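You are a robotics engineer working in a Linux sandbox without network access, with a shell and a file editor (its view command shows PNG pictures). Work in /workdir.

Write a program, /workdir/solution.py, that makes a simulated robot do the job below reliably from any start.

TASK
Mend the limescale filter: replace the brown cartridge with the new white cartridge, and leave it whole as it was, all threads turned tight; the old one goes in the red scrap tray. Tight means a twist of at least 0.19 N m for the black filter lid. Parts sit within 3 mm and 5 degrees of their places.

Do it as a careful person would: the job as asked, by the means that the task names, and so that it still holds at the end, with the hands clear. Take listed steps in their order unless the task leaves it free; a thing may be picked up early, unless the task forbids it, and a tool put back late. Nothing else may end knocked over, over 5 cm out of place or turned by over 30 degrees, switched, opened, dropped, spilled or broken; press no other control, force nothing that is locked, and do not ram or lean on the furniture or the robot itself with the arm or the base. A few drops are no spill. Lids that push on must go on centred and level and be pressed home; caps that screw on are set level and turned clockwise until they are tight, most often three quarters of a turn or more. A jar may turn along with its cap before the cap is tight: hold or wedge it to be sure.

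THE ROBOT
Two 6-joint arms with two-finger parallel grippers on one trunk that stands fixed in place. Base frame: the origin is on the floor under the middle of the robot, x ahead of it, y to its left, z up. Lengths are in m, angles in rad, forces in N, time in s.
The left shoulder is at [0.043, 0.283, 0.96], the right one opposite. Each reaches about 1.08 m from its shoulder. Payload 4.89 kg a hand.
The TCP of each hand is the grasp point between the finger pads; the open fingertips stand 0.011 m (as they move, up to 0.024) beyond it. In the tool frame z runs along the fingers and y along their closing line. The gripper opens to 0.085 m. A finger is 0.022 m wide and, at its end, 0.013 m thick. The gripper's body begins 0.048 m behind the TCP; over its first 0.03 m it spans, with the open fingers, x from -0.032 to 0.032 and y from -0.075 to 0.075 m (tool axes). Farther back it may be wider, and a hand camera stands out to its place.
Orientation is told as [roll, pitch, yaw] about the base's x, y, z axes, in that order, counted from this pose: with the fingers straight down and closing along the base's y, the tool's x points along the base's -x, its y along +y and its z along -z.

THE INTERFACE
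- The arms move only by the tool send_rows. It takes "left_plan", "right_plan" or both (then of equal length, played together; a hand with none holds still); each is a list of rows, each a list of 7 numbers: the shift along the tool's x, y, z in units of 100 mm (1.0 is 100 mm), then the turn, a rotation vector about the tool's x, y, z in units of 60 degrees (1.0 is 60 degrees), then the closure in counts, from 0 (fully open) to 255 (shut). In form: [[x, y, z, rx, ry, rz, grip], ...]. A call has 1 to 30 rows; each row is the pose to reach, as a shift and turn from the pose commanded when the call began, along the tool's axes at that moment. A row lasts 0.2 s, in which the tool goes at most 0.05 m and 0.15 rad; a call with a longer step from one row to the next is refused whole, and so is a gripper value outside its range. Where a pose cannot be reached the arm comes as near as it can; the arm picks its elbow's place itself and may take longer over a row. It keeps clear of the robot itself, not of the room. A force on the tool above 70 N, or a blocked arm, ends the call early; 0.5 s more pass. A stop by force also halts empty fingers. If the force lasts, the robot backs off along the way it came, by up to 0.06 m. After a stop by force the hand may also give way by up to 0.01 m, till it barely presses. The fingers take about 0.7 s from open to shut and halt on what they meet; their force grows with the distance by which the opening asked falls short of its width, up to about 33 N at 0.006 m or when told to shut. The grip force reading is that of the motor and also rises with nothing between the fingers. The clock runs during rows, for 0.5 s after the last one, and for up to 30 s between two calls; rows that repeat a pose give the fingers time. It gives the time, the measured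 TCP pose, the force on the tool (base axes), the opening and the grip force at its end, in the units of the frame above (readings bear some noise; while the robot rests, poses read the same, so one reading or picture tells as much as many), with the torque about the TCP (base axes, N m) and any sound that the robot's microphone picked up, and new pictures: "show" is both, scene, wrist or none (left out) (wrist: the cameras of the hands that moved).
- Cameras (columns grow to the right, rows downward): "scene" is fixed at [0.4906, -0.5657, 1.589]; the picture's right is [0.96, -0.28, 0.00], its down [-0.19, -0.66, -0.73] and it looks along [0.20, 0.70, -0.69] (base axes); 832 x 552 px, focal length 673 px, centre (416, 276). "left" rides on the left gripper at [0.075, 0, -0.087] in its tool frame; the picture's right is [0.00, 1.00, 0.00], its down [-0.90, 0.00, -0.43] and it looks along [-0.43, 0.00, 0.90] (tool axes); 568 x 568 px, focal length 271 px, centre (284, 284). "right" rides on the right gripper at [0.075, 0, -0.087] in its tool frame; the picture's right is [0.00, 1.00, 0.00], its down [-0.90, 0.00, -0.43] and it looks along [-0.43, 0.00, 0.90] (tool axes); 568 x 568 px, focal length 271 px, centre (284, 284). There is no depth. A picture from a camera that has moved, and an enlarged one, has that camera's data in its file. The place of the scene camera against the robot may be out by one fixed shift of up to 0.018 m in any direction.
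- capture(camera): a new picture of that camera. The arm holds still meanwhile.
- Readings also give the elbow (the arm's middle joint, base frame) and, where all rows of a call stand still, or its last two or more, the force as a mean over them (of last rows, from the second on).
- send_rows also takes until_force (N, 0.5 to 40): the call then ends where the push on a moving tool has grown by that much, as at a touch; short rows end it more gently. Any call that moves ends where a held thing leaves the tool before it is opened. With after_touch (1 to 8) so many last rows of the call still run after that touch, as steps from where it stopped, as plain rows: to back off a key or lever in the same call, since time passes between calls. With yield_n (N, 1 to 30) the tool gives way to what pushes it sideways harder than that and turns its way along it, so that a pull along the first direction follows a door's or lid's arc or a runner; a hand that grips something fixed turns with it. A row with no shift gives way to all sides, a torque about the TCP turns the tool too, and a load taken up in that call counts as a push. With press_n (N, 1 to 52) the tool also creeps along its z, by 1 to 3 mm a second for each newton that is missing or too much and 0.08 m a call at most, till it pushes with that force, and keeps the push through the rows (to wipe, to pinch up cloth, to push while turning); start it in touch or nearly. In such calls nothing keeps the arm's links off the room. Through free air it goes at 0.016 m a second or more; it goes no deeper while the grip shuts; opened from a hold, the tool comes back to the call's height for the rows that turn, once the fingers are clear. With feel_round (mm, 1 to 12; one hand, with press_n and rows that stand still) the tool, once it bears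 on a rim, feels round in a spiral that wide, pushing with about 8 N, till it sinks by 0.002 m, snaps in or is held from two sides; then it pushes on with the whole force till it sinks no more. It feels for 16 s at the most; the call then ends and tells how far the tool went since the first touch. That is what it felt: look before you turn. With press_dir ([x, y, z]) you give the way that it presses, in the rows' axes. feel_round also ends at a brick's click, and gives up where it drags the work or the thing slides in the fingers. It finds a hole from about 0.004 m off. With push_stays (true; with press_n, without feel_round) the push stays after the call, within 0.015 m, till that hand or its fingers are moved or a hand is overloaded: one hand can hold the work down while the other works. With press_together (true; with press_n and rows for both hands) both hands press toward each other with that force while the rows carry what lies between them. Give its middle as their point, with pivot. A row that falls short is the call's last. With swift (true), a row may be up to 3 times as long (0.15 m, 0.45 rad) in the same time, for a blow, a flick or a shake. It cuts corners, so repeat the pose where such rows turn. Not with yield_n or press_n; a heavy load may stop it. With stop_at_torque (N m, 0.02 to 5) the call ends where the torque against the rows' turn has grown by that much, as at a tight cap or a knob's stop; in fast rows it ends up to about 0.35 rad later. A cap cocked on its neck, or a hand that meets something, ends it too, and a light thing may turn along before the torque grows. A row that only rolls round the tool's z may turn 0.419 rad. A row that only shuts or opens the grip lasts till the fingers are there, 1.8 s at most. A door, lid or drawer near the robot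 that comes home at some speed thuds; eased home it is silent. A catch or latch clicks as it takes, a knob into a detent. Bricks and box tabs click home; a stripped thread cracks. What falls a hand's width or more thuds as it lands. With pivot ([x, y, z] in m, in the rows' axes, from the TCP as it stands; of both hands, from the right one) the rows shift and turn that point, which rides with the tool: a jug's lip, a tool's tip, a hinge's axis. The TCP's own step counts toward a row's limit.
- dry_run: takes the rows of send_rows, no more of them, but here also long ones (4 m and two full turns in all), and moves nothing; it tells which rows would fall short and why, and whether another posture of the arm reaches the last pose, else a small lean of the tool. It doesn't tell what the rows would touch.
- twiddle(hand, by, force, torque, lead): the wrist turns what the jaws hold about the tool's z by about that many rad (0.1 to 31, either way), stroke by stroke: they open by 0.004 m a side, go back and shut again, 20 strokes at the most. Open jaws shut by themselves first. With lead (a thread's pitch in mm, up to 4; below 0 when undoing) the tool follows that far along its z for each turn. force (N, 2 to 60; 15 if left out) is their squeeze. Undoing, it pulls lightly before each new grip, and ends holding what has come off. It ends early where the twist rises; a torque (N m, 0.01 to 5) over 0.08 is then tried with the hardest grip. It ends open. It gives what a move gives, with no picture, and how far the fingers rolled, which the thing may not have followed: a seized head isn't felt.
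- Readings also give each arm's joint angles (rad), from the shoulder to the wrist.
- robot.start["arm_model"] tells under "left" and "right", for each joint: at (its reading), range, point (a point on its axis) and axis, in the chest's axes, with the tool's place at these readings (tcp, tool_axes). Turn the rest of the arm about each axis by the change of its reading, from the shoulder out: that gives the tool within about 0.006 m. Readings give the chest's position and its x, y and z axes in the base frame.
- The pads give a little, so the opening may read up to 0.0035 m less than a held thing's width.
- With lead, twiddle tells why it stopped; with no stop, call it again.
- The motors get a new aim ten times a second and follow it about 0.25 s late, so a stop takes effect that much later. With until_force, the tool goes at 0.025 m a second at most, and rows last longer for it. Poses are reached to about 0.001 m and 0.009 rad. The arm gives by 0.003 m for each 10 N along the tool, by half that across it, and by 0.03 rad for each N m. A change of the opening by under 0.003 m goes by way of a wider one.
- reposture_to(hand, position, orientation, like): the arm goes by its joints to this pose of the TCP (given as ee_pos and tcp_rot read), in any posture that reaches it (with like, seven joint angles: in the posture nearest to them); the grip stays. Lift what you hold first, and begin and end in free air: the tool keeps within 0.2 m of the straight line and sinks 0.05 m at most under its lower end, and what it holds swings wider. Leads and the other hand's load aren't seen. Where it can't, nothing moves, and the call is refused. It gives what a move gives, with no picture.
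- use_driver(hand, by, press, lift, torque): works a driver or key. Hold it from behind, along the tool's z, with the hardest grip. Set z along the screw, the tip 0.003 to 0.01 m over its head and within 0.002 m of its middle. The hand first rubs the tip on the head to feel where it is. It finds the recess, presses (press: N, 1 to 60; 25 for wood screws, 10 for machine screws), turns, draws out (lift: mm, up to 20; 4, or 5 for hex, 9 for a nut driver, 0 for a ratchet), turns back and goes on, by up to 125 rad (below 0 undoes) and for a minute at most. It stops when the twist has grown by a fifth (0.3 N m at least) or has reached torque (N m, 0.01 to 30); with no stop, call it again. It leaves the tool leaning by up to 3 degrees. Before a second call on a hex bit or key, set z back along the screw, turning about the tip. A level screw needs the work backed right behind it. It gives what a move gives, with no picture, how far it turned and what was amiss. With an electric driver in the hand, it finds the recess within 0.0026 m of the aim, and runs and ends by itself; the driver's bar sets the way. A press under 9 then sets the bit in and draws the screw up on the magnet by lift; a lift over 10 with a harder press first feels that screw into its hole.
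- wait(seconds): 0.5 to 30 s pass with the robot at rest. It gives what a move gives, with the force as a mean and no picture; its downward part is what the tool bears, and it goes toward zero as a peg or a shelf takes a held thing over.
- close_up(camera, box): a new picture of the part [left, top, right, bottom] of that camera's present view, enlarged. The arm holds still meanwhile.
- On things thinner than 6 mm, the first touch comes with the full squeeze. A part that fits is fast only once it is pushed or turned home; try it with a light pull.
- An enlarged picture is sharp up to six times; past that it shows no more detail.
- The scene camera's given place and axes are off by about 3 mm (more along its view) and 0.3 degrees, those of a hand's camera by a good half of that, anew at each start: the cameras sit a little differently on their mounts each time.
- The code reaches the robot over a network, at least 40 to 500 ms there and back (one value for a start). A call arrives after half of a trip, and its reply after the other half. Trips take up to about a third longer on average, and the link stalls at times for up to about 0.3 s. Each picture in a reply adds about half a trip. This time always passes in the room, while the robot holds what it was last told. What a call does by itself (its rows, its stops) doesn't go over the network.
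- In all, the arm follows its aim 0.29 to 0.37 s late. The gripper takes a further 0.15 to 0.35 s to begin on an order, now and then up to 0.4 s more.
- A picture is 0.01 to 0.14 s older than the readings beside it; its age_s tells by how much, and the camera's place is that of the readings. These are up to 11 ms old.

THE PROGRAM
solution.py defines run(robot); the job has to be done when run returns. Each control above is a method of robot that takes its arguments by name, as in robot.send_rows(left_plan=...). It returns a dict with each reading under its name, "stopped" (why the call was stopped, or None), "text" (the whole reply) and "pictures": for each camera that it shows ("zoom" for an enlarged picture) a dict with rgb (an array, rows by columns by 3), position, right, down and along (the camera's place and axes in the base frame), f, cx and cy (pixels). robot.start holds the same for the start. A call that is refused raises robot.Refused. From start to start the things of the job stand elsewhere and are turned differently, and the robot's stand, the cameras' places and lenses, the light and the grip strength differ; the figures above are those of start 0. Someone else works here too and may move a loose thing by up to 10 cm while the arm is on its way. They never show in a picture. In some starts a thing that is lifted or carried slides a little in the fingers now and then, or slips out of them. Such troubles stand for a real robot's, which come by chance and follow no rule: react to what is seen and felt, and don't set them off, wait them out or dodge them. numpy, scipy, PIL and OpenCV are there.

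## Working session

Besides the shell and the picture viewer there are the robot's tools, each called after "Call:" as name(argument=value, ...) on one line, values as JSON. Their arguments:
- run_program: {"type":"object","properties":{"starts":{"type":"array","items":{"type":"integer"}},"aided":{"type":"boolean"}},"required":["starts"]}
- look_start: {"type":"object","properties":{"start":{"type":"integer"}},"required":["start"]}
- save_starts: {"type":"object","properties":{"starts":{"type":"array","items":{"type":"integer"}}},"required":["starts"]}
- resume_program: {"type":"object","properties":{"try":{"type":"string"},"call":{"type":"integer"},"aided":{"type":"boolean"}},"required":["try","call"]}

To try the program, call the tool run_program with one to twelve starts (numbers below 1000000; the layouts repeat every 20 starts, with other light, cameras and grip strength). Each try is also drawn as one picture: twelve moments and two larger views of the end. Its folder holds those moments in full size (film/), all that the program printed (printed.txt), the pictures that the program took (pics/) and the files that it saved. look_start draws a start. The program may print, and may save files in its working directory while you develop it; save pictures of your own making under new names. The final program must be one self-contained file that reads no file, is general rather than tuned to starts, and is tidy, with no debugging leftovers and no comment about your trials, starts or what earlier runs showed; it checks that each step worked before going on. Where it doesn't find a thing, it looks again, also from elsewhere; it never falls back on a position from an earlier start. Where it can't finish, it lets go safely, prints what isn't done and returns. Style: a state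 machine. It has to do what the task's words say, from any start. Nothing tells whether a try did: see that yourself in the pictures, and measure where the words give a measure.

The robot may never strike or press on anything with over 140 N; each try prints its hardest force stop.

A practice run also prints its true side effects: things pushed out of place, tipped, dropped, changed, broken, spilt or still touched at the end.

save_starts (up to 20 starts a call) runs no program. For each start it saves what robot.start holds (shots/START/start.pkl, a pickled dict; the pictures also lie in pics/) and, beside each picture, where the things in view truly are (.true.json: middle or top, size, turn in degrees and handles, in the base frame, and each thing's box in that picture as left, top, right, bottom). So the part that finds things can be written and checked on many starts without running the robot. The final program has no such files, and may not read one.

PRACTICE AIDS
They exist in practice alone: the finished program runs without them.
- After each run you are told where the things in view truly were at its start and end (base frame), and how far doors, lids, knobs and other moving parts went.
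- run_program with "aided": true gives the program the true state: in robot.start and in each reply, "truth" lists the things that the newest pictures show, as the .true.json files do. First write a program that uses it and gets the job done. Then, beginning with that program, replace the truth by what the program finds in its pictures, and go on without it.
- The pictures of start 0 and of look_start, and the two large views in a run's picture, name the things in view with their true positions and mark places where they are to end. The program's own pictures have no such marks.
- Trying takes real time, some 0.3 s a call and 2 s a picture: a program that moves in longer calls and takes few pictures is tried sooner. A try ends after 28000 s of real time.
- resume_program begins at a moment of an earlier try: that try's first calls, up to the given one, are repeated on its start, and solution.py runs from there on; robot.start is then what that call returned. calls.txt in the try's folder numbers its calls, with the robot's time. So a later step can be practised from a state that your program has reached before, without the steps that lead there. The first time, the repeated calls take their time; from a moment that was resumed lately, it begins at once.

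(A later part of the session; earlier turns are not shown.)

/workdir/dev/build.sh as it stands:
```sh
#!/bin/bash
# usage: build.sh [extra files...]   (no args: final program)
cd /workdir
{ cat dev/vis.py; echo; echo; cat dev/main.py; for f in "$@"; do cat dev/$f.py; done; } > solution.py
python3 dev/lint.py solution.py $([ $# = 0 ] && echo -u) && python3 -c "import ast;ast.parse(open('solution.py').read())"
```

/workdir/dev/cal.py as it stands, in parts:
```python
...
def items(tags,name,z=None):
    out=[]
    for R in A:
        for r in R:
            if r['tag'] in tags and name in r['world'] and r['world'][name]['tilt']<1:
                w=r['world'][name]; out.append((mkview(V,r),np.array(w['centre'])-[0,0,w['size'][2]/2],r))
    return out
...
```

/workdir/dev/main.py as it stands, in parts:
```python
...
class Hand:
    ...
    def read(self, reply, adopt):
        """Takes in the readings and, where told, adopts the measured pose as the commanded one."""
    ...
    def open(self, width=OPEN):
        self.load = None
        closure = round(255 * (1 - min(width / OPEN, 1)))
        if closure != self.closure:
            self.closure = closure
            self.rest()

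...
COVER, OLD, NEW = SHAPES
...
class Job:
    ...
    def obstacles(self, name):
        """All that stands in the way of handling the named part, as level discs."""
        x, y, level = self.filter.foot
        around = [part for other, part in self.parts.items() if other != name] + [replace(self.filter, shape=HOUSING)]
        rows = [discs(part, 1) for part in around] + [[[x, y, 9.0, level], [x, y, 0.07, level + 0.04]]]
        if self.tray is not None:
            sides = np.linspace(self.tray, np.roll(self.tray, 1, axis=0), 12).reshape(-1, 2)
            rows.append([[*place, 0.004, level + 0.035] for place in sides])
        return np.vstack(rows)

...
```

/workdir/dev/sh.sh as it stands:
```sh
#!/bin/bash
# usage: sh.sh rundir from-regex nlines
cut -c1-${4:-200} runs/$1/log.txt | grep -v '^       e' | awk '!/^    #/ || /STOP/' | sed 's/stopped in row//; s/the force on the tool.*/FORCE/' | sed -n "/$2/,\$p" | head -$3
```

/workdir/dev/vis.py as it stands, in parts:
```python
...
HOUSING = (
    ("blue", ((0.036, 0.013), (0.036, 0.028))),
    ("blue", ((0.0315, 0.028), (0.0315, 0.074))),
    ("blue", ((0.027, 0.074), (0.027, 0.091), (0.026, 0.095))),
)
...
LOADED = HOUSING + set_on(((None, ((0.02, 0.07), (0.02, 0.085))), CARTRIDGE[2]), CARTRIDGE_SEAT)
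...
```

```bash
cd /workdir && dev/sh.sh 012_start45 "== SURVEY" 200 230
```

```text
== SURVEY t0
       T [('red s', [0.792, 0.283, 0.857], -110.0, 0)]
  candidates[white cartridge, [view, view], [ 0.8074 -0.047   0.8407], 0.7] -> [cart foot [ 0.7332 -0.2915  0.8406] tilt 0.04 hd -0.60 sup 0.74 ERR [ 1.6 -0.5 -3. ]]  (0.8s)
  survey[] -> State.GAUGE closed foot [ 0.8074 -0.047   0.8407] tilt 0.00 hd 0.00 sup 0.86 ERR [ 0.4 -2.   0.7] (2.7s)
== GAUGE t7
  view_filter[] -> view closed foot [ 0.8073 -0.0461  0.8396] tilt 0.00 hd 0.00 sup 0.82 ERR [ 0.3 -1.1 -0.4] (0.4s)
    #10 r t26 n14 g255 [0.8071, -0.0457, 0.9911] [0.0, -0.002, 0.304] F [0.3, 0.1, 0.7] Mz 0.02 w 0.0 q [0.649, 0.0]  STOP  8 (right hand): FORCE
       T [('black', [0.807, -0.046, 0.942], -88.0, 0)]
       T [('black', [0.807, -0.045, 0.942], -88.0, 0)]
  gauge[] -> State.CALIBRATE 0.8401 (0.5s)
== CALIBRATE t30
  view_filter[] -> view closed foot [ 0.8083 -0.0466  0.8401] tilt 0.00 hd 0.00 sup 0.79 ERR [ 1.3 -1.6  0.1] (0.4s)
  calibrate[] -> State.CALIBRATE [1.7377 0.4007 2.7544] (0.7s)
== CALIBRATE t46
  view_filter[] -> view closed foot [ 0.8074 -0.0461  0.8401] tilt 0.00 hd 0.00 sup 0.83 ERR [ 0.4 -1.1  0.1] (0.5s)
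  calibrate[] -> State.INSPECT [ 0.747   0.7219 -1.213 ] (0.7s)
== INSPECT t64
  view_filter[] -> view closed foot [ 0.8068 -0.0456  0.8401] tilt 0.00 hd 0.00 sup 0.82 ERR [-0.2 -0.6  0.1] (0.5s)
  find_occupant[view] -> black lid ['lid foot [ 0.8064 -0.0456  0.9176] tilt 0.00 hd 0.00 sup 0.84 ERR [-0.6 -0.6  0.6]'] (0.4s)
== UNSCREW t70
  fit in reach_for_lid lid foot [ 0.8065 -0.0448  0.9172] tilt 0.00 hd 0.00 sup 0.78 ERR [-0.5  0.2  0.2] moved [-0.4  0.8 -0.3]
       T [('limes', [0.807, -0.046, 0.887], -88.0, 0), ('black', [0.807, -0.046, 0.942], -88.0, 0)]
       T [('black', [0.807, -0.046, 0.944], -167.0, 0)]
       T [('black', [0.807, -0.046, 0.946], 114.0, 0)]
       T [('black', [0.807, -0.046, 0.948], 34.0, 0)]
       T [('black', [0.806, -0.045, 0.953], -45.0, 0)]
       T [('black', [0.806, -0.045, 0.983], -45.0, 0)]
  lift[black lid, lid foot [ 0.8065 -0.0449  0.9286] tilt 0.00 hd 0.00 sup 0.00 ERR [  0.5   0.1 -29.4]] -> True load [ 0.0002 -0.      0.0453] (0.0s)
       T [('black', [0.807, -0.045, 0.983], 175.0, 0)]
  free_spot[[ 0.8065 -0.0452  1.0038]] -> [ 0.8068 -0.4096  0.8401]  (0.1s)
  best_release[Goal([ 0.8068 -0.4096  0.8401] 0.00 None)] -> Pose([ 0.807  -0.4096  0.8854] -0.17 0.00)  (0.0s)
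       T [('limes', [0.813, -0.075, 0.887], -87.0, 0), ('black', [0.81, -0.41, 0.905], 153.0, 11)]
       T [('black', [0.81, -0.409, 0.884], 153.0, 11)]
    #46 r t145 n16 g255 [0.8078, -0.4091, 0.8918] [-0.001, 0.0, -0.164] F [-0.9, -0.3, -0.1] Mz -0.01 w 0.0538 q [1.265, 0.0]  STOP  9 (right hand): FORCE
       T [('black', [0.81, -0.409, 0.87], 153.0, 10)]
       T [('black', [0.814, -0.414, 0.865], 151.0, 0)]
== INSPECT t150
       T [('brown', [0.814, -0.075, 0.912], -87.0, 0)]
  view_filter[] -> view loaded foot [ 0.813  -0.0749  0.8401] tilt 0.00 hd 0.00 sup 0.78 ERR [0.  0.1 0.1] (1.5s)
  find_occupant[view] -> brown cartridge ['cart foot [ 0.8135 -0.0753  0.8644] tilt 0.00 hd 0.00 sup 0.84 ERR [-0.5 -0.3 -0.1]'] (0.1s)
== TAKE_OUT t159
  tray_middle[] -> [0.7922 0.2831 0.8441]  (0.0s)
  plan[brown cartridge, Goal([0.7922 0.2831 0.8441] 0.00 None)] -> [left, Pose([ 0.8117 -0.0744  0.9612] -0.43 0.20)]  (0.4s)
  fit in pick cap foot [ 0.8152 -0.0757  0.8641] tilt 0.00 hd 0.00 sup 0.78 ERR [ 1.2 -0.7 -0.4] moved [ 1.7 -0.4 -0.3]
       T [('brown', [0.814, -0.075, 0.913], -87.0, 0)]
       T [('brown', [0.814, -0.075, 0.943], -87.0, 0)]
       T [('brown', [0.813, -0.075, 1.008], -87.0, 0)]
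  lift[brown cartridge, cart foot [ 0.8144 -0.0755  0.8643] tilt 0.00 hd 0.00 sup 0.84 ERR [  1.4  -0.5 -96.2]] -> True load [0.0168 0.     0.096 ] (0.0s)
  best_release[Goal([0.7922 0.2831 0.8441] 0.00 None)] -> Pose([0.7895 0.2831 0.9415] -0.00 0.20)  (0.0s)
    #62 l t187 n21 g255 [0.7917, 0.2257, 0.9965] [-0.003, -0.206, -0.068] F [-0.8, -1.1, 1.2] Mz 0.03 w 0.0003 q [1.306, 0.012]  STOP  17 (left hand): the held thing left the tool; the commanded pose is now the
       T [('brown', [0.801, 0.128, 0.887], -74.0, 0)]
PRINT TAKE_OUT: the part slipped out of the fingers
== RECOVER t187
== INSPECT t192
  view_filter[] -> view empty foot [ 0.8133 -0.0751  0.8401] tilt 0.00 hd 0.00 sup 0.79 ERR [ 0.3 -0.1  0.1] (0.6s)
  find_occupant[view] -> None [] (0.6s)
== SCRAP_OLD t197
  candidates[brown cartridge, [view, view], [0.7917 0.2257 0.8876], 0.17] -> []  (0.9s)
  candidates[brown cartridge, [view, view], [ 0.8133 -0.0751  0.8401], 0.6] -> [cart foot [0.8021 0.1279 0.84  ] tilt 0.01 hd -2.80 sup 0.87 ERR [ 0.5 -0.3  0.5]]  (1.2s)
  candidates[brown cartridge, [view, view], [0.8015 0.1277 0.8875], 0.17] -> [cart foot [0.8019 0.1283 0.8408] tilt 0.01 hd -2.62 sup 0.82 ERR [0.6 0.1 1.3]]  (0.6s)
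  examine[brown cartridge] -> [cart foot [0.8015 0.1282 0.8406] tilt 0.00 hd 0.00 sup 0.81 ERR [0.5 0.2 1.1], view]  (3.1s)
  tray_middle[] -> [0.7914 0.2797 0.8441]  (0.0s)
  plan[brown cartridge, Goal([0.7914 0.2797 0.8441] 0.00 None)] -> [left, Pose([0.8015 0.1282 0.9376] -0.21 0.00)]  (0.2s)
  fit in pick cart foot [0.801  0.128  0.8406] tilt 0.00 hd 0.00 sup 0.73 ERR [0.  0.  1.1] moved [-0.5 -0.2  0. ]
       T [('brown', [0.801, 0.128, 0.888], -74.0, 0)]
       T [('brown', [0.801, 0.128, 0.917], -74.0, 0)]
       T [('brown', [0.8, 0.129, 0.936], -74.0, 0)]
  lift[brown cartridge, cart foot [0.8013 0.1281 0.8406] tilt 0.00 hd 0.00 sup 0.81 ERR [  1.3  -0.9 -47.9]] -> True load [ 0.0004 -0.      0.0966] (0.0s)
  best_release[Goal([0.7914 0.2797 0.8441] 0.00 None)] -> Pose([0.7919 0.2797 0.9407] -0.01 0.00)  (0.0s)
       T [('brown', [0.792, 0.28, 0.913], -63.0, 0)]
       T [('brown', [0.792, 0.28, 0.911], -63.0, 0)]
    #92 l t264 n16 g255 [0.7931, 0.2798, 0.9414] [0.0, -0.002, -0.011] F [-0.4, -0.8, 0.2] Mz -0.01 w 0.0406 q [1.211, -0.002]  STOP  12 (left hand): FORCE
       T [('brown', [0.792, 0.28, 0.891], -63.0, 0)]
== SCRAP_OLD t269
  examine[brown cartridge] -> [cart foot [0.792  0.2798 0.8449] tilt 0.00 hd 0.00 sup 0.97 ERR [ 0.  -0.2  1.4], view]  (0.1s)
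  tray_middle[] -> [0.7921 0.2834 0.8441]  (0.0s)
== INSPECT t272
  view_filter[] -> view empty foot [ 0.813  -0.0748  0.8401] tilt 0.00 hd 0.00 sup 0.79 ERR [0.  0.2 0.1] (0.7s)
  find_occupant[view] -> None [] (0.6s)
== INSERT_NEW t277
  examine[white cartridge] -> [cart foot [ 0.7336 -0.2921  0.8423] tilt 0.00 hd 0.00 sup 0.65 ERR [ 0.6 -0.1 -1.2], view]  (0.1s)
  plan[white cartridge, Goal([ 0.813  -0.0748  0.8651] 0.00 None)] -> [right, Pose([ 0.7336 -0.2921  0.9393] -0.01 0.00)]  (0.2s)
  fit in pick cart foot [ 0.7342 -0.2922  0.843 ] tilt 0.00 hd 0.00 sup 0.68 ERR [ 1.2 -0.2 -0.5] moved [ 0.6 -0.1  0.7]
       T [('white', [0.733, -0.292, 0.892], 128.0, 0)]
       T [('white', [0.733, -0.292, 0.922], 128.0, 0)]
  lift[white cartridge, cart foot [ 0.7339 -0.2921  0.8426] tilt 0.00 hd 0.00 sup 0.65 ERR [  0.9  -0.1 -31.9]] -> True load [-0.      0.      0.0969] (0.0s)
  best_release[Goal([ 0.813  -0.0748  0.8651] 0.00 None)] -> Pose([ 0.8128 -0.0749  0.962 ] 0.27 0.00)  (0.0s)
       T [('white', [0.813, -0.075, 1.009], 143.0, 0)]
  fit in bring_over_housing body foot [ 0.8131 -0.0746  0.8401] tilt 0.00 hd 0.00 sup 0.67 ERR [0.1 0.4 0.1] moved [0.1 0.3 0. ]
  fit in bring_over_housing cap foot [ 0.812  -0.0751  0.9604] tilt 0.03 hd -0.06 sup 0.73 ERR [ 0.3 -0.2 -1.1] moved [-1.1  0.1  0. ]
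  best_release[Goal([ 0.813  -0.0748  0.8651] 0.00 None)] -> Pose([ 0.8118 -0.0752  0.962 ] 0.27 0.02)  (0.0s)
       T [('white', [0.812, -0.075, 1.009], 143.0, 1)]
       T [('white', [0.812, -0.075, 0.991], 143.0, 1)]
       T [('white', [0.813, -0.074, 0.97], 143.0, 1)]
       T [('white', [0.813, -0.075, 0.934], 143.0, 1)]
    #115 r t322 n16 g255 [0.8123, -0.0749, 0.9607] [0.001, -0.024, 0.265] F [-0.1, -0.2, 0.1] Mz 0.0 w 0.041 q [0.817, 0.002]  STOP  13 (right hand): FORCE
       T [('white', [0.813, -0.075, 0.913], 143.0, 1)]
       T [('white', [0.813, -0.074, 0.912], 144.0, 0)]
== INSPECT t328
  view_filter[] -> view loaded foot [ 0.813  -0.0746  0.8401] tilt 0.00 hd 0.00 sup 0.75 ERR [0.  0.4 0.1] (0.8s)
  find_occupant[view] -> white cartridge ['cart foot [ 0.8139 -0.0742  0.8631] tilt 0.00 hd 0.00 sup 0.76 ERR [ 0.9 -0.2 -1.4]'] (0.1s)
== FIT_LID t331
  examine[black lid] -> [lid foot [ 0.8127 -0.4138  0.8435] tilt 0.00 hd 0.00 sup 0.86 ERR [-1.3  0.2  3.5], view]  (0.1s)
  plan[black lid, Goal([ 0.813  -0.0746  0.9251] 0.00 None)] -> [right, Pose([ 0.8127 -0.4138  0.8885] -0.17 0.00)]  (0.2s)
  fit in pick lid foot [ 0.8131 -0.4143  0.8406] tilt 0.00 hd 0.00 sup 0.87 ERR [-0.9 -0.3  0.6] moved [ 0.4 -0.5 -3. ]
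       T [('black', [0.814, -0.414, 0.895], 151.0, 0)]
  lift[black lid, lid foot [ 0.8129 -0.4141  0.8421] tilt 0.00 hd 0.00 sup 0.86 ERR [ -1.1  -0.1 -27.9]] -> True load [-0.0002  0.      0.0467] (0.0s)
  best_release[Goal([ 0.813  -0.0746  0.9251] 0.00 None)] -> Pose([ 0.8128 -0.0746  0.9718] 0.27 0.00)  (0.0s)
       T [('black', [0.815, -0.074, 1.006], 176.0, 0)]
  fit in bring_over_housing body foot [ 0.8126 -0.0743  0.8401] tilt 0.00 hd 0.00 sup 0.57 ERR [-0.4  0.7  0.1] moved [-0.4  0.3  0. ]
  fit in bring_over_housing lid foot [ 0.8151 -0.0735  0.979 ] tilt 0.02 hd -2.38 sup 0.58 ERR [-0.2  0.2 -2. ] moved [ 1.3  0.8 -3.8]
  best_release[Goal([ 0.813  -0.0746  0.9251] 0.00 None)] -> Pose([ 0.8119 -0.0749  0.9756] 0.27 -0.01)  (0.0s)
       T [('black', [0.815, -0.074, 1.011], 176.0, 0)]
       T [('black', [0.813, -0.074, 1.01], 176.0, 1)]
       T [('black', [0.814, -0.075, 0.978], 176.0, 1)]
       T [('black', [0.814, -0.075, 0.972], 176.0, 1)]
    #137 r t374 n16 g255 [0.8116, -0.0751, 0.9735] [0.0, 0.007, 0.262] F [0.5, -0.1, 1.5] Mz 0.01 w 0.0537 q [0.737, 0.007]  STOP  12 (right hand): FORCE
       T [('black', [0.813, -0.075, 0.95], 176.0, 0)]
== INSPECT t379
  view_filter[] -> view loose foot [ 0.8126 -0.0749  0.8401] tilt 0.00 hd 0.00 sup 0.83 ERR [-0.4  0.1  0.1] (0.6s)
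  find_occupant[view] -> black lid ['cart foot [ 0.8139 -0.0742  0.8631] tilt 0.00 hd 0.00 sup 0.76 ERR [ 0.9 -0.2 -1.4]', 'lid foot [ 0.8123 -0.075   0.925 ] tilt 0.00 hd 0.00 sup 0.84 ERR [-0.7 -0.  -0. ]'] (0.3s)
== TIGHTEN t382
  fit in reach_for_lid lid foot [ 0.8132 -0.0753  0.9245] tilt 0.00 hd 0.00 sup 0.77 ERR [ 0.2 -0.3 -0.5] moved [ 0.6 -0.4 -0.4]
       T [('black', [0.813, -0.075, 0.948], -94.0, 0)]
       T [('black', [0.813, -0.075, 0.946], -3.0, 0)]
       T [('black', [0.813, -0.075, 0.944], 87.0, 0)]
    #159 r t445 n28 g255 [0.8127, -0.0747, 0.9628] [0.0, 0.0, -1.885] F [0.2, 0.2, 1.1] Mz -0.25 w 0.0541 q [0.766, 2.152]  STOP  26 (right hand): the torque grew by the amount asked; the commanded pose is
       T [('black', [0.813, -0.075, 0.942], -170.0, 0)]
== INSPECT t455
  view_filter[] -> view closed foot [ 0.8125 -0.0746  0.8401] tilt 0.00 hd 0.00 sup 0.82 ERR [-0.5  0.4  0.1] (0.8s)
  find_occupant[view] -> black lid ['cart foot [ 0.8139 -0.0742  0.8631] tilt 0.00 hd 0.00 sup 0.76 ERR [ 0.9 -0.2 -1.4]', 'lid foot [ 0.8122 -0.0748  0.9173] tilt 0.00 hd 0.00 sup 0.82 ERR [-0.8  0.2  0.3]'] (0.4s)
== WITHDRAW t461
PRINT Done: cartridge replaced, lid tight, old cartridge in the red tray.
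```

```bash
cd /workdir && dev/sh.sh 012_start47 "== INSERT_NEW" 100 230
```

```text
== INSERT_NEW t188
  examine[white cartridge] -> [cart foot [ 0.811  -0.2245  0.8452] tilt 0.00 hd 0.00 sup 0.66 ERR [-1.  -0.5  1.7], view]  (0.1s)
  plan[white cartridge, Goal([0.7457 0.0189 0.8651] 0.00 None)] -> [right, Pose([ 0.811  -0.2245  0.9422] 0.08 0.00)]  (0.2s)
  fit in pick cart foot [ 0.8118 -0.2236  0.844 ] tilt 0.00 hd 0.00 sup 0.64 ERR [-0.2  0.4  0.5] moved [ 0.7  1.  -1.2]
       T [('white', [0.812, -0.225, 0.892], 149.0, 0)]
       T [('white', [0.811, -0.225, 0.921], 149.0, 0)]
  lift[white cartridge, cart foot [ 0.8114 -0.2241  0.8446] tilt 0.00 hd 0.00 sup 0.66 ERR [  0.4   0.9 -28.9]] -> True load [-0.0015  0.      0.0968] (0.0s)
  best_release[Goal([0.7457 0.0189 0.8651] 0.00 None)] -> Pose([0.7445 0.0184 0.9619] 0.40 -0.00)  (0.0s)
       T [('white', [0.747, 0.02, 1.006], 168.0, 0)]
  fit in bring_over_housing body foot [0.746  0.0195 0.8401] tilt 0.00 hd 0.00 sup 0.60 ERR [1.  0.5 0.1] moved [0.4 0.5 0. ]
  fit in bring_over_housing cap foot [0.7457 0.0201 0.9574] tilt 0.03 hd 0.28 sup 0.72 ERR [ 0.1  0.5 -1.1] moved [-1.7 -0.1 -1.4]
  best_release[Goal([0.7457 0.0189 0.8651] 0.00 None)] -> Pose([0.743  0.0178 0.9632] 0.40 0.03)  (0.0s)
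       T [('white', [0.746, 0.019, 1.008], 168.0, 2)]
       T [('white', [0.746, 0.018, 0.99], 168.0, 2)]
       T [('white', [0.745, 0.019, 0.99], 168.0, 2)]
       T [('white', [0.745, 0.019, 0.969], 168.0, 2)]
       T [('white', [0.746, 0.018, 0.934], 168.0, 1)]
    #94 r t236 n16 g255 [0.743, 0.0174, 0.9624] [-0.003, -0.028, 0.403] F [0.2, 0.5, 0.5] Mz -0.01 w 0.0409 q [0.909, 0.002]  STOP  12 (right hand): FORCE
       T [('white', [0.745, 0.018, 0.913], 168.0, 0)]
       T [('white', [0.745, 0.018, 0.912], 168.0, 0)]
== INSPECT t241
  view_filter[] -> view loaded foot [0.7452 0.019  0.8401] tilt 0.00 hd 0.00 sup 0.69 ERR [ 0.2 -0.   0.1] (0.6s)
  find_occupant[view] -> white cartridge ['cart foot [0.7451 0.0186 0.8645] tilt 0.00 hd 0.00 sup 0.79 ERR [0.1 0.6 0. ]'] (0.1s)
== FIT_LID t243
  examine[black lid] -> [lid foot [ 0.6967 -0.1257  0.843 ] tilt 0.00 hd 0.00 sup 0.82 ERR [-0.3 -0.7  3. ], view]  (0.1s)
  plan[black lid, Goal([0.7452 0.019  0.9251] 0.00 None)] -> [right, Pose([ 0.6967 -0.1257  0.888 ] 0.24 0.00)]  (0.1s)
       T [('black', [0.667, -0.133, 0.865], 124.0, 0)]
  fit in pick lid foot [ 0.6923 -0.1277  0.8433] tilt 0.00 hd 0.00 sup 0.10 ERR [25.3  5.3  3.3] moved [-4.3 -2.   0.4]
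PRINT FIT_LID: the black lid has moved
== RECOVER t260
== INSPECT t265
  view_filter[] -> view loaded foot [0.7454 0.0189 0.8401] tilt 0.00 hd 0.00 sup 0.69 ERR [ 0.4 -0.1  0.1] (0.6s)
  find_occupant[view] -> white cartridge ['cart foot [0.7452 0.0184 0.8649] tilt 0.00 hd 0.00 sup 0.78 ERR [0.2 0.4 0.4]'] (0.1s)
== FIT_LID t268
  candidates[black lid, [view, view], [ 0.6967 -0.1257  0.868 ], 0.17] -> [lid foot [ 0.6683 -0.1337  0.8409] tilt 0.03 hd 2.55 sup 0.71 ERR [ 0.8 -0.3  0.9]]  (3.3s)
  examine[black lid] -> [lid foot [ 0.6676 -0.1329  0.8395] tilt 0.00 hd 0.00 sup 0.80 ERR [ 0.6  0.1 -0.5], view]  (3.6s)
  plan[black lid, Goal([0.7454 0.0189 0.9251] 0.00 None)] -> [right, Pose([ 0.6676 -0.1329  0.8845] 0.24 0.00)]  (0.2s)
  fit in pick lid foot [ 0.6665 -0.1321  0.8398] tilt 0.00 hd 0.00 sup 0.89 ERR [-0.5  0.9 -0.2] moved [-1.   0.8  0.2]
       T [('black', [0.668, -0.133, 0.865], 124.0, 0)]
       T [('black', [0.667, -0.132, 0.895], 124.0, 0)]
  lift[black lid, lid foot [ 0.667  -0.1325  0.8396] tilt 0.00 hd 0.00 sup 0.80 ERR [  0.   -0.5 -30.4]] -> True load [0.0008 0.     0.0448] (0.0s)
  best_release[Goal([0.7454 0.0189 0.9251] 0.00 None)] -> Pose([0.7459 0.0192 0.9699] 0.40 0.00)  (0.0s)
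       T [('black', [0.747, 0.019, 1.012], 130.0, 0)]
  fit in bring_over_housing body foot [0.7454 0.0192 0.8401] tilt 0.00 hd 0.00 sup 0.48 ERR [0.4 0.2 0.1] moved [0.1 0.2 0. ]
  fit in bring_over_housing lid foot [0.7468 0.0197 0.9851] tilt 0.02 hd -1.86 sup 0.62 ERR [-0.3  0.3 -1.9] moved [0.5 1.1 0.4]
  best_release[Goal([0.7454 0.0189 0.9251] 0.00 None)] -> Pose([0.7455 0.019  0.9694] 0.40 -0.01)  (0.0s)
       T [('black', [0.746, 0.019, 1.011], 130.0, 0)]
       T [('black', [0.745, 0.018, 0.978], 130.0, 1)]
       T [('black', [0.745, 0.019, 0.972], 130.0, 1)]
    #131 r t319 n16 g255 [0.7452, 0.0189, 0.9673] [-0.002, 0.009, 0.407] F [-0.8, -0.7, -0.1] Mz 0.01 w 0.0535 q [0.827, -0.003]  STOP  12 (right hand): FORCE
       T [('black', [0.745, 0.019, 0.95], 130.0, 0)]
== INSPECT t323
  view_filter[] -> view loose foot [0.7451 0.0187 0.8401] tilt 0.00 hd 0.00 sup 0.78 ERR [ 0.1 -0.3  0.1] (0.6s)
  find_occupant[view] -> black lid ['cart foot [0.7452 0.0184 0.8649] tilt 0.00 hd 0.00 sup 0.78 ERR [0.2 0.4 0.4]', 'lid foot [0.7446 0.0184 0.9255] tilt 0.00 hd 0.00 sup 0.85 ERR [-0.4 -0.6  0.5]'] (0.4s)
== TIGHTEN t326
  view_filter[] -> view loose foot [0.745  0.0188 0.8401] tilt 0.00 hd 0.00 sup 0.78 ERR [ 0.  -0.2  0.1] (0.6s)
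  fit in reach_for_lid lid foot [0.7448 0.0191 0.9261] tilt 0.00 hd 0.00 sup 0.58 ERR [-0.2  0.1  1.1] moved [-0.2  0.3  0.6]
       T [('black', [0.745, 0.019, 0.948], -139.0, 0)]
       T [('black', [0.745, 0.019, 0.946], -48.0, 0)]
       T [('black', [0.745, 0.019, 0.944], 43.0, 0)]
    #159 l t400 n28 g255 [0.7448, 0.0186, 0.9656] [0.0, 0.002, -2.529] F [0.6, -1.1, 0.4] Mz -0.24 w 0.0535 q [0.955, -2.168]  STOP  26 (left hand): the torque grew by the amount asked; the commanded pose is 
       T [('black', [0.745, 0.019, 0.942], 144.0, 0)]
== INSPECT t411
  view_filter[] -> view closed foot [0.7452 0.0191 0.8401] tilt 0.00 hd 0.00 sup 0.79 ERR [0.2 0.1 0.1] (0.7s)
  find_occupant[view] -> black lid ['cart foot [0.7452 0.0184 0.8649] tilt 0.00 hd 0.00 sup 0.78 ERR [0.2 0.4 0.4]', 'lid foot [0.7448 0.0191 0.9178] tilt 0.00 hd 0.00 sup 0.82 ERR [-0.2  0.1  0.8]'] (0.4s)
== WITHDRAW t417
PRINT Done: cartridge replaced, lid tight, old cartridge in the red tray.
```

```bash
cd /workdir && grep -n -A14 "lift\[black lid" runs/012_start45/log.txt | head -24 | cut -c1-200; grep -n -A12 "lift\[black lid" runs/012_start47/log.txt | head -14 | cut -c1-200
```

```text
85:  lift[black lid, lid foot [ 0.8065 -0.0449  0.9286] tilt 0.00 hd 0.00 sup 0.00 ERR [  0.5   0.1 -29.4]] -> True load [ 0.0002 -0.      0.0453] (0.0s)
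86-    #43 r t134 n10 g255 [0.8065, -0.0452, 1.0038] [0.0, 0.0, 0.309] F [-0.35, -0.02, -0.77] Mz -0.02 w 0.0538 q [0.614, -0.005]  
87-       T [('black', [0.807, -0.045, 0.983], 175.0, 0)]
88-  free_spot[[ 0.8065 -0.0452  1.0038]] -> [ 0.8068 -0.4096  0.8401]  (0.1s)
89-  best_release[Goal([ 0.8068 -0.4096  0.8401] 0.00 None)] -> Pose([ 0.807  -0.4096  0.8854] -0.17 0.00)  (0.0s)
90-    #44 r t140 n22 g255 [0.807, -0.4096, 0.9261] [-0.001, -0.002, -0.164] F [0.14, -0.44, -0.89] Mz 0.02 w 0.0538 q [1.229, -0.002]  
91-       T [('limes', [0.813, -0.075, 0.887], -87.0, 0), ('black', [0.81, -0.41, 0.905], 153.0, 11)]
92-       e [-0.  0.  0.] [-1. -1.  1.]
93-    #45 r t142 n8 g255 [0.8079, -0.4091, 0.9057] [-0.001, 0.0, -0.164] F [-0.02, 0.11, -0.81] Mz 0.0 w 0.0538 q [1.25, 0.0]  
94-       T [('black', [0.81, -0.409, 0.884], 153.0, 11)]
95-       e [0.6 0.3 0.2] [-1.  0.  1.]
96-    #46 r t145 n16 g255 [0.8078, -0.4091, 0.8918] [-0.001, 0.0, -0.164] F [-0.9, -0.3, -0.1] Mz -0.01 w 0.0538 q [1.265, 0.0]  STOP stopped in row 9 (right hand): the force on the tool changed by a
97-       T [('black', [0.81, -0.409, 0.87], 153.0, 10)]
98-    #47 r t146 n1 g34 [0.8071, -0.409, 0.8919] [-0.001, 0.0, -0.164] F [-0.09, 0.09, 0.01] Mz 0.01 w 0.0736 q [1.269, 0.0]  
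99-       T [('black', [0.814, -0.414, 0.865], 151.0, 0)]
--
294:  lift[black lid, lid foot [ 0.8129 -0.4141  0.8421] tilt 0.00 hd 0.00 sup 0.86 ERR [ -1.1  -0.1 -27.9]] -> True load [-0.0002  0.      0.0467] (0.0s)
295-  best_release[Goal([ 0.813  -0.0746  0.9251] 0.00 None)] -> Pose([ 0.8128 -0.0746  0.9718] 0.27 0.00)  (0.0s)
296-    #131 r t361 n20 g255 [0.8134, -0.0744, 1.0293] [0.0, -0.004, 0.262] F [0.1, 0.27, -0.59] Mz -0.02 w 0.0537 q [0.588, 0.007]  
297-       T [('black', [0.815, -0.074, 1.006], 176.0, 0)]
298-       e [ 0.4  0.1 -0.3] [ 1. -3. -4.]
299-    #132 r t362 n1 g255 [0.8134, -0.0744, 1.0295] [0.0, -0.004, 0.262] F [-0.11, -0.08, -0.66] Mz -0.01 w 0.0537 q [0.588, 0.007] PIC 
300-  fit in bring_over_housing body foot [ 0.8126 -0.0743  0.8401] tilt 0.00 hd 0.00 sup 0.57 ERR [-0.4  0.7  0.1] moved [-0.4  0.3  0. ]
301-  fit in bring_over_housing lid foot [ 0.8151 -0.0735  0.979 ] tilt 0.02 hd -2.38 sup 0.58 ERR [-0.2  0.2 -2. ] moved [ 1.3  0.8 -3.8]
89:  lift[black lid, lid foot [0.746  0.0192 0.9302] tilt 0.00 hd 0.00 sup 0.00 ERR [ -0.    1.2 -27.8]] -> True load [ 0.0002 -0.      0.0451] (0.0s)
90-    #47 l t131 n10 g255 [0.7459, 0.0189, 1.0052] [-0.004, -0.002, -0.361] F [-0.14, -0.04, -0.68] Mz 0.02 w 0.0536 q [0.871, -0.002]  
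91-       T [('black', [0.746, 0.019, 0.983], 135.0, 0)]
92-  free_spot[[0.7459 0.0189 1.0052]] -> [ 0.6973 -0.125   0.8401]  (0.1s)
93-  best_release[Goal([ 0.6973 -0.125   0.8401] 0.00 None)] -> Pose([ 0.6974 -0.1251  0.8852] -0.55 -0.00)  (0.0s)
94-    #48 l t134 n12 g255 [0.6964, -0.1252, 0.9252] [-0.002, 0.0, -0.546] F [0.02, -0.21, -0.18] Mz 0.03 w 0.0536 q [0.778, 0.0]  
95-       T [('black', [0.696, -0.125, 0.903], 124.0, 0)]
96-       e [-0.7 -0.   0.9] [-1.  1.  1.]
97-    #49 l t136 n8 g255 [0.698, -0.1252, 0.9053] [-0.002, 0.0, -0.546] F [0.0, -0.1, -0.85] Mz 0.03 w 0.0536 q [0.805, -0.002]  
98-       T [('black', [0.698, -0.125, 0.883], 124.0, 0)]
99-       e [ 0.6 -0.   0.1] [-1.  1.  1.]
100-    #50 l t139 n16 g255 [0.6981, -0.1253, 0.887] [-0.003, -0.002, -0.546] F [0.2, -0.2, -0.3] Mz 0.02 w 0.0536 q [0.831, 0.0]  STOP stopped in row 11 (left hand): the force on the tool changed by 
101-       T [('black', [0.698, -0.125, 0.865], 124.0, 0)]
--
```

```bash
cd /workdir && python3 - <<'EOF'
m=open('dev/main.py').read()
def rep(a,b):
    global m
    assert m.count(a)==1,(m.count(a),a)
    m=m.replace(a,b)
rep("""        around = [part for other, part in self.parts.items() if other != name] + [replace(self.filter, shape=HOUSING)]
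""","""        around = [part for other, part in self.parts.items() if other != name]
        around.append(replace(self.filter, shape=LOADED if name == COVER else HOUSING))
""")
open('dev/main.py','w').write(m)
EOF
cp dev/main.py dev/main_v4.bak; dev/build.sh harness inject
```

```text
lint done
```

Call:
run_program(starts=[40,41,42,43,44,46,48,49,50,51,52,53], aided=true)

```text
start 40: the program ran to its end; ended at 603 s after 231 calls; force stops 0; side effects: none; picture: runs/013_start40/film.png
truly, at the start (base frame, m): limescale filter housing middle [0.782, 0.0, 0.887], turned -74.0 degrees; white cartridge middle [0.634, -0.209, 0.887], turned -177.0 degrees; black filter lid middle [0.782, 0.0, 0.942], turned -74.0 degrees; filter scrap top [0.781, 0.301, 0.844], turned -100.0 degrees; small grey tray middle [0.762, -0.22, 0.846], turned -71.0 degrees; red scrap tray middle [0.781, 0.301, 0.857], turned -100.0 degrees
truly, at the end (base frame, m): limescale filter housing middle [0.782, 0.0, 0.887], turned -74.0 degrees; black filter lid middle [0.782, 0.0, 0.942], turned 157.0 degrees; brown cartridge middle [0.776, 0.277, 0.891], turned -56.0 degrees; filter scrap top [0.781, 0.301, 0.844], turned -100.0 degrees; red scrap tray middle [0.781, 0.301, 0.857], turned -100.0 degrees
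truly, parts that move: bucket handle turns from 93 (shut) to -93 (open) degrees: 93 at the start, 93 to 93 on the way, 93 at the end
TAKE_OUT: the part slipped out of the fingers
INSERT_NEW: the part slipped out of the fingers
FIT_LID: the part slipped out of the fingers
FIT_LID: the fingers missed the part
Done: cartridge replaced, lid tight, old cartridge in the red tray.
t 603

start 41: the program ran to its end; ended at 558 s after 213 calls; force stops 0; side effects: none; picture: runs/013_start41/film.png
truly, at the start (base frame, m): limescale filter housing middle [0.8, 0.045, 0.887], turned -77.0 degrees; white cartridge middle [0.793, -0.193, 0.891], turned 9.0 degrees; black filter lid middle [0.8, 0.045, 0.942], turned -77.0 degrees; filter scrap top [0.8, 0.329, 0.844], turned -113.0 degrees; small grey tray middle [0.765, -0.221, 0.846], turned -97.0 degrees; red scrap tray middle [0.8, 0.329, 0.857], turned -113.0 degrees
truly, at the end (base frame, m): limescale filter housing middle [0.8, 0.045, 0.887], turned -77.0 degrees; black filter lid middle [0.8, 0.045, 0.942], turned 134.0 degrees; brown cartridge middle [0.798, 0.324, 0.891], turned -62.0 degrees; filter scrap top [0.8, 0.329, 0.844], turned -113.0 degrees; red scrap tray middle [0.8, 0.329, 0.857], turned -113.0 degrees
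UNSCREW: the part slipped out of the fingers
TAKE_OUT: the part slipped out of the fingers
INSERT_NEW: the part slipped out of the fingers
INSERT_NEW: the hand met something on its way down
Done: cartridge replaced, lid tight, old cartridge in the red tray.
t 558

start 42: the program ran to its end; ended at 530 s after 203 calls; force stops 0; side effects: none; picture: runs/013_start42/film.png
truly, at the start (base frame, m): limescale filter housing middle [0.813, -0.061, 0.887], turned -110.0 degrees; white cartridge middle [0.733, -0.365, 0.891], turned -32.0 degrees; black filter lid middle [0.813, -0.061, 0.942], turned -110.0 degrees; filter scrap top [0.793, 0.176, 0.844], turned -85.0 degrees; small grey tray middle [0.787, -0.358, 0.846], turned -101.0 degrees; red scrap tray middle [0.793, 0.176, 0.857], turned -85.0 degrees
truly, at the end (base frame, m): limescale filter housing middle [0.813, -0.061, 0.887], turned -110.0 degrees; black filter lid middle [0.813, -0.061, 0.942], turned 160.0 degrees; brown cartridge middle [0.792, 0.178, 0.865], turned 81.0 degrees; filter scrap top [0.793, 0.176, 0.844], turned -85.0 degrees; small grey tray middle [0.787, -0.358, 0.846], turned -101.0 degrees
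TAKE_OUT: the part slipped out of the fingers
INSERT_NEW: the part slipped out of the fingers
Done: cartridge replaced, lid tight, old cartridge in the red tray.
t 530

start 43: the program ran to its end; ended at 529 s after 206 calls; force stops 0; side effects: none; picture: runs/013_start43/film.png
truly, at the start (base frame, m): limescale filter housing middle [0.779, -0.057, 0.887], turned -69.0 degrees; white cartridge middle [0.799, -0.31, 0.891], turned -114.0 degrees; black filter lid middle [0.779, -0.057, 0.942], turned -69.0 degrees; filter scrap top [0.767, 0.205, 0.844], turned -111.0 degrees; small grey tray middle [0.767, -0.317, 0.846], turned -125.0 degrees
truly, at the end (base frame, m): limescale filter housing middle [0.779, -0.057, 0.887], turned -68.0 degrees; black filter lid middle [0.779, -0.057, 0.942], turned -163.0 degrees; brown cartridge middle [0.766, 0.206, 0.864], turned 124.0 degrees; filter scrap top [0.767, 0.206, 0.844], turned -111.0 degrees; small grey tray middle [0.767, -0.317, 0.846], turned -125.0 degrees
truly, parts that move: spray bottle trigger turns from 0 (shut) to 20 (open) degrees: -0 at the start, -0 to -0 on the way, -0 at the end
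TAKE_OUT: the part slipped out of the fingers
INSERT_NEW: the part slipped out of the fingers
Done: cartridge replaced, lid tight, old cartridge in the red tray.
t 529

start 44: the program ran to its end; ended at 631 s after 249 calls; force stops 0; side effects: none; picture: runs/013_start44/film.png
truly, at the start (base frame, m): limescale filter housing middle [0.873, -0.103, 0.887], turned -70.0 degrees; white cartridge middle [0.8, -0.461, 0.891], turned -133.0 degrees; black filter lid middle [0.873, -0.103, 0.942], turned -70.0 degrees; filter scrap top [0.827, 0.121, 0.844], turned -99.0 degrees; small grey tray middle [0.786, -0.426, 0.846], turned -92.0 degrees
truly, at the end (base frame, m): limescale filter housing middle [0.873, -0.103, 0.887], turned -70.0 degrees; white cartridge middle [0.873, -0.103, 0.912], turned 168.0 degrees; black filter lid middle [0.873, -0.103, 0.942], turned -159.0 degrees; brown cartridge middle [0.832, 0.115, 0.865], turned 78.0 degrees; filter scrap top [0.826, 0.12, 0.844], turned -100.0 degrees; small grey tray middle [0.786, -0.426, 0.846], turned -92.0 degrees
UNSCREW: the part slipped out of the fingers
TAKE_OUT: the part slipped out of the fingers
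SCRAP_OLD: the hand met something on its way down
SCRAP_OLD: the hand met something on its way down
INSERT_NEW: the part slipped out of the fingers
FIT_LID: the black lid has moved
Done: cartridge replaced, lid tight, old cartridge in the red tray.
t 631

start 46: the program ran to its end; ended at 598 s after 217 calls; force stops 0; side effects: none; picture: runs/013_start46/film.png
truly, at the start (base frame, m): limescale filter housing middle [0.751, -0.005, 0.887], turned -141.0 degrees; white cartridge middle [0.746, -0.239, 0.891], turned -52.0 degrees; black filter lid middle [0.751, -0.005, 0.942], turned -141.0 degrees; filter scrap top [0.744, 0.278, 0.844], turned -97.0 degrees; small grey tray middle [0.752, -0.279, 0.846], turned -76.0 degrees; red scrap tray middle [0.744, 0.278, 0.857], turned -97.0 degrees
truly, at the end (base frame, m): limescale filter housing middle [0.751, -0.005, 0.887], turned -141.0 degrees; white cartridge middle [0.751, -0.005, 0.912], turned -54.0 degrees; black filter lid middle [0.751, -0.005, 0.942], turned 133.0 degrees; brown cartridge middle [0.741, 0.258, 0.891], turned -86.0 degrees; filter scrap top [0.744, 0.278, 0.844], turned -97.0 degrees; red scrap tray middle [0.744, 0.278, 0.857], turned -97.0 degrees; small grey tray middle [0.752, -0.279, 0.846], turned -76.0 degrees
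TAKE_OUT: the part slipped out of the fingers
INSERT_NEW: the part slipped out of the fingers
Done: cartridge replaced, lid tight, old cartridge in the red tray.
t 598

start 48: the program ran to its end; ended at 781 s after 262 calls; force stops 0; side effects: none; picture: runs/013_start48/film.png
truly, at the start (base frame, m): limescale filter housing middle [0.833, -0.037, 0.887], turned -65.0 degrees; white cartridge middle [0.687, -0.148, 0.887], turned 74.0 degrees; black filter lid middle [0.833, -0.037, 0.942], turned -65.0 degrees; filter scrap top [0.784, 0.237, 0.844], turned -95.0 degrees; small grey tray middle [0.827, -0.316, 0.846], turned -80.0 degrees; red scrap tray middle [0.784, 0.237, 0.857], turned -95.0 degrees
truly, at the end (base frame, m): limescale filter housing middle [0.833, -0.037, 0.887], turned -65.0 degrees; white cartridge middle [0.833, -0.036, 0.912], turned 81.0 degrees; black filter lid middle [0.833, -0.037, 0.942], turned 101.0 degrees; brown cartridge middle [0.782, 0.238, 0.865], turned -56.0 degrees; filter scrap top [0.784, 0.237, 0.844], turned -95.0 degrees
UNSCREW: the part slipped out of the fingers
TAKE_OUT: the part slipped out of the fingers
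INSERT_NEW: the part slipped out of the fingers
FIT_LID: the black lid has moved
Done: cartridge replaced, lid tight, old cartridge in the red tray.
t 781

start 49: the program ran to its end; ended at 489 s after 185 calls; force stops 0; side effects: filter old was dropped, not set down; picture: runs/013_start49/film.png
truly, at the start (base frame, m): limescale filter housing middle [0.799, -0.012, 0.887], turned -76.0 degrees; white cartridge middle [0.717, -0.317, 0.891], turned -168.0 degrees; black filter lid middle [0.799, -0.012, 0.942], turned -76.0 degrees; filter scrap top [0.752, 0.275, 0.844], turned -63.0 degrees; red scrap tray middle [0.752, 0.275, 0.857], turned -63.0 degrees; small grey tray middle [0.742, -0.285, 0.846], turned -76.0 degrees
truly, at the end (base frame, m): limescale filter housing middle [0.799, -0.012, 0.887], turned -76.0 degrees; black filter lid middle [0.799, -0.012, 0.942], turned -164.0 degrees; brown cartridge middle [0.882, 0.055, 0.87], turned -82.0 degrees; filter scrap top [0.752, 0.275, 0.844], turned -63.0 degrees; small grey tray middle [0.742, -0.285, 0.846], turned -76.0 degrees; red scrap tray middle [0.752, 0.275, 0.857], turned -63.0 degrees
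TAKE_OUT: the part slipped out of the fingers
SCRAP_OLD: giving up, as the brown cartridge is nowhere to be seen
INSERT_NEW: the part slipped out of the fingers
Not done: the brown cartridge is not in the red tray.
t 489

start 50: the program ran to its end; ended at 644 s after 248 calls; force stops 0; side effects: none; picture: runs/013_start50/film.png
truly, at the start (base frame, m): limescale filter housing middle [0.79, -0.07, 0.887], turned -74.0 degrees; white cartridge middle [0.745, -0.42, 0.891], turned 125.0 degrees; black filter lid middle [0.79, -0.07, 0.942], turned -74.0 degrees; filter scrap top [0.736, 0.188, 0.844], turned -107.0 degrees; small grey tray middle [0.768, -0.37, 0.846], turned -97.0 degrees; red scrap tray middle [0.736, 0.188, 0.857], turned -107.0 degrees
truly, at the end (base frame, m): limescale filter housing middle [0.79, -0.07, 0.887], turned -74.0 degrees; white cartridge middle [0.791, -0.071, 0.912], turned -119.0 degrees; black filter lid middle [0.79, -0.07, 0.942], turned -170.0 degrees; brown cartridge middle [0.74, 0.171, 0.891], turned -58.0 degrees; filter scrap top [0.736, 0.188, 0.844], turned -107.0 degrees; small grey tray middle [0.768, -0.37, 0.846], turned -97.0 degrees; red scrap tray middle [0.736, 0.188, 0.857], turned -107.0 degrees
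UNSCREW: the part slipped out of the fingers
TAKE_OUT: the part slipped out of the fingers
INSERT_NEW: the part slipped out of the fingers
INSERT_NEW: the part slipped out of the fingers
Done: cartridge replaced, lid tight, old cartridge in the red tray.
t 644

start 51: the program ran to its end; ended at 744 s after 272 calls; force stops 0; side effects: none; picture: runs/013_start51/film.png
truly, at the start (base frame, m): limescale filter housing middle [0.752, -0.087, 0.887], turned -52.0 degrees; white cartridge middle [0.764, -0.26, 0.891], turned 57.0 degrees; black filter lid middle [0.752, -0.087, 0.942], turned -52.0 degrees; filter scrap top [0.756, 0.236, 0.844], turned -86.0 degrees; red scrap tray middle [0.756, 0.236, 0.857], turned -86.0 degrees; small grey tray middle [0.804, -0.313, 0.846], turned -90.0 degrees
truly, at the end (base frame, m): limescale filter housing middle [0.752, -0.087, 0.887], turned -52.0 degrees; white cartridge middle [0.752, -0.086, 0.912], turned 15.0 degrees; black filter lid middle [0.752, -0.087, 0.942], turned 9.0 degrees; brown cartridge middle [0.76, 0.221, 0.865], turned -96.0 degrees; filter scrap top [0.756, 0.236, 0.844], turned -86.0 degrees; red scrap tray middle [0.756, 0.236, 0.857], turned -86.0 degrees; small grey tray middle [0.804, -0.313, 0.846], turned -90.0 degrees
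TAKE_OUT: the part slipped out of the fingers
INSERT_NEW: the part slipped out of the fingers
FIT_LID: the part slipped out of the fingers
Done: cartridge replaced, lid tight, old cartridge in the red tray.
t 744

start 52: the program ran to its end; ended at 769 s after 270 calls; force stops 0; side effects: none; picture: runs/013_start52/film.png
truly, at the start (base frame, m): limescale filter housing middle [0.714, -0.064, 0.887], turned -100.0 degrees; white cartridge middle [0.749, -0.204, 0.887], turned -36.0 degrees; black filter lid middle [0.714, -0.064, 0.942], turned -100.0 degrees; filter scrap top [0.753, 0.177, 0.844], turned -70.0 degrees; red scrap tray middle [0.753, 0.177, 0.857], turned -70.0 degrees; small grey tray middle [0.742, -0.394, 0.846], turned -108.0 degrees
truly, at the end (base frame, m): limescale filter housing middle [0.714, -0.064, 0.887], turned -100.0 degrees; white cartridge middle [0.714, -0.063, 0.912], turned 27.0 degrees; black filter lid middle [0.714, -0.064, 0.942], turned 52.0 degrees; brown cartridge middle [0.754, 0.175, 0.865], turned 82.0 degrees; filter scrap top [0.753, 0.177, 0.844], turned -70.0 degrees; small grey tray middle [0.742, -0.394, 0.846], turned -108.0 degrees
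truly, parts that move: spray bottle trigger turns from 0 (shut) to 20 (open) degrees: -0 at the start, -0 to -0 on the way, -0 at the end
UNSCREW: the part slipped out of the fingers
TAKE_OUT: the part slipped out of the fingers
INSERT_NEW: the part slipped out of the fingers
FIT_LID: the hand met something on its way down
Done: cartridge replaced, lid tight, old cartridge in the red tray.
t 769

start 53: the program ran to its end; ended at 454 s after 185 calls; force stops 0; side effects: none; picture: runs/013_start53/film.png
truly, at the start (base frame, m): limescale filter housing middle [0.817, -0.063, 0.887], turned -62.0 degrees; white cartridge middle [0.807, -0.328, 0.891], turned -104.0 degrees; black filter lid middle [0.817, -0.063, 0.942], turned -62.0 degrees; filter scrap top [0.75, 0.229, 0.844], turned -77.0 degrees; red scrap tray middle [0.75, 0.229, 0.857], turned -77.0 degrees
truly, at the end (base frame, m): limescale filter housing middle [0.817, -0.063, 0.887], turned -62.0 degrees; white cartridge middle [0.817, -0.063, 0.912], turned -110.0 degrees; black filter lid middle [0.817, -0.063, 0.942], turned -150.0 degrees; brown cartridge middle [0.751, 0.244, 0.865], turned 86.0 degrees; filter scrap top [0.75, 0.23, 0.844], turned -77.0 degrees; red scrap tray middle [0.75, 0.23, 0.857], turned -77.0 degrees
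TAKE_OUT: the part slipped out of the fingers
INSERT_NEW: the part slipped out of the fingers
Done: cartridge replaced, lid tight, old cartridge in the red tray.
t 454
```

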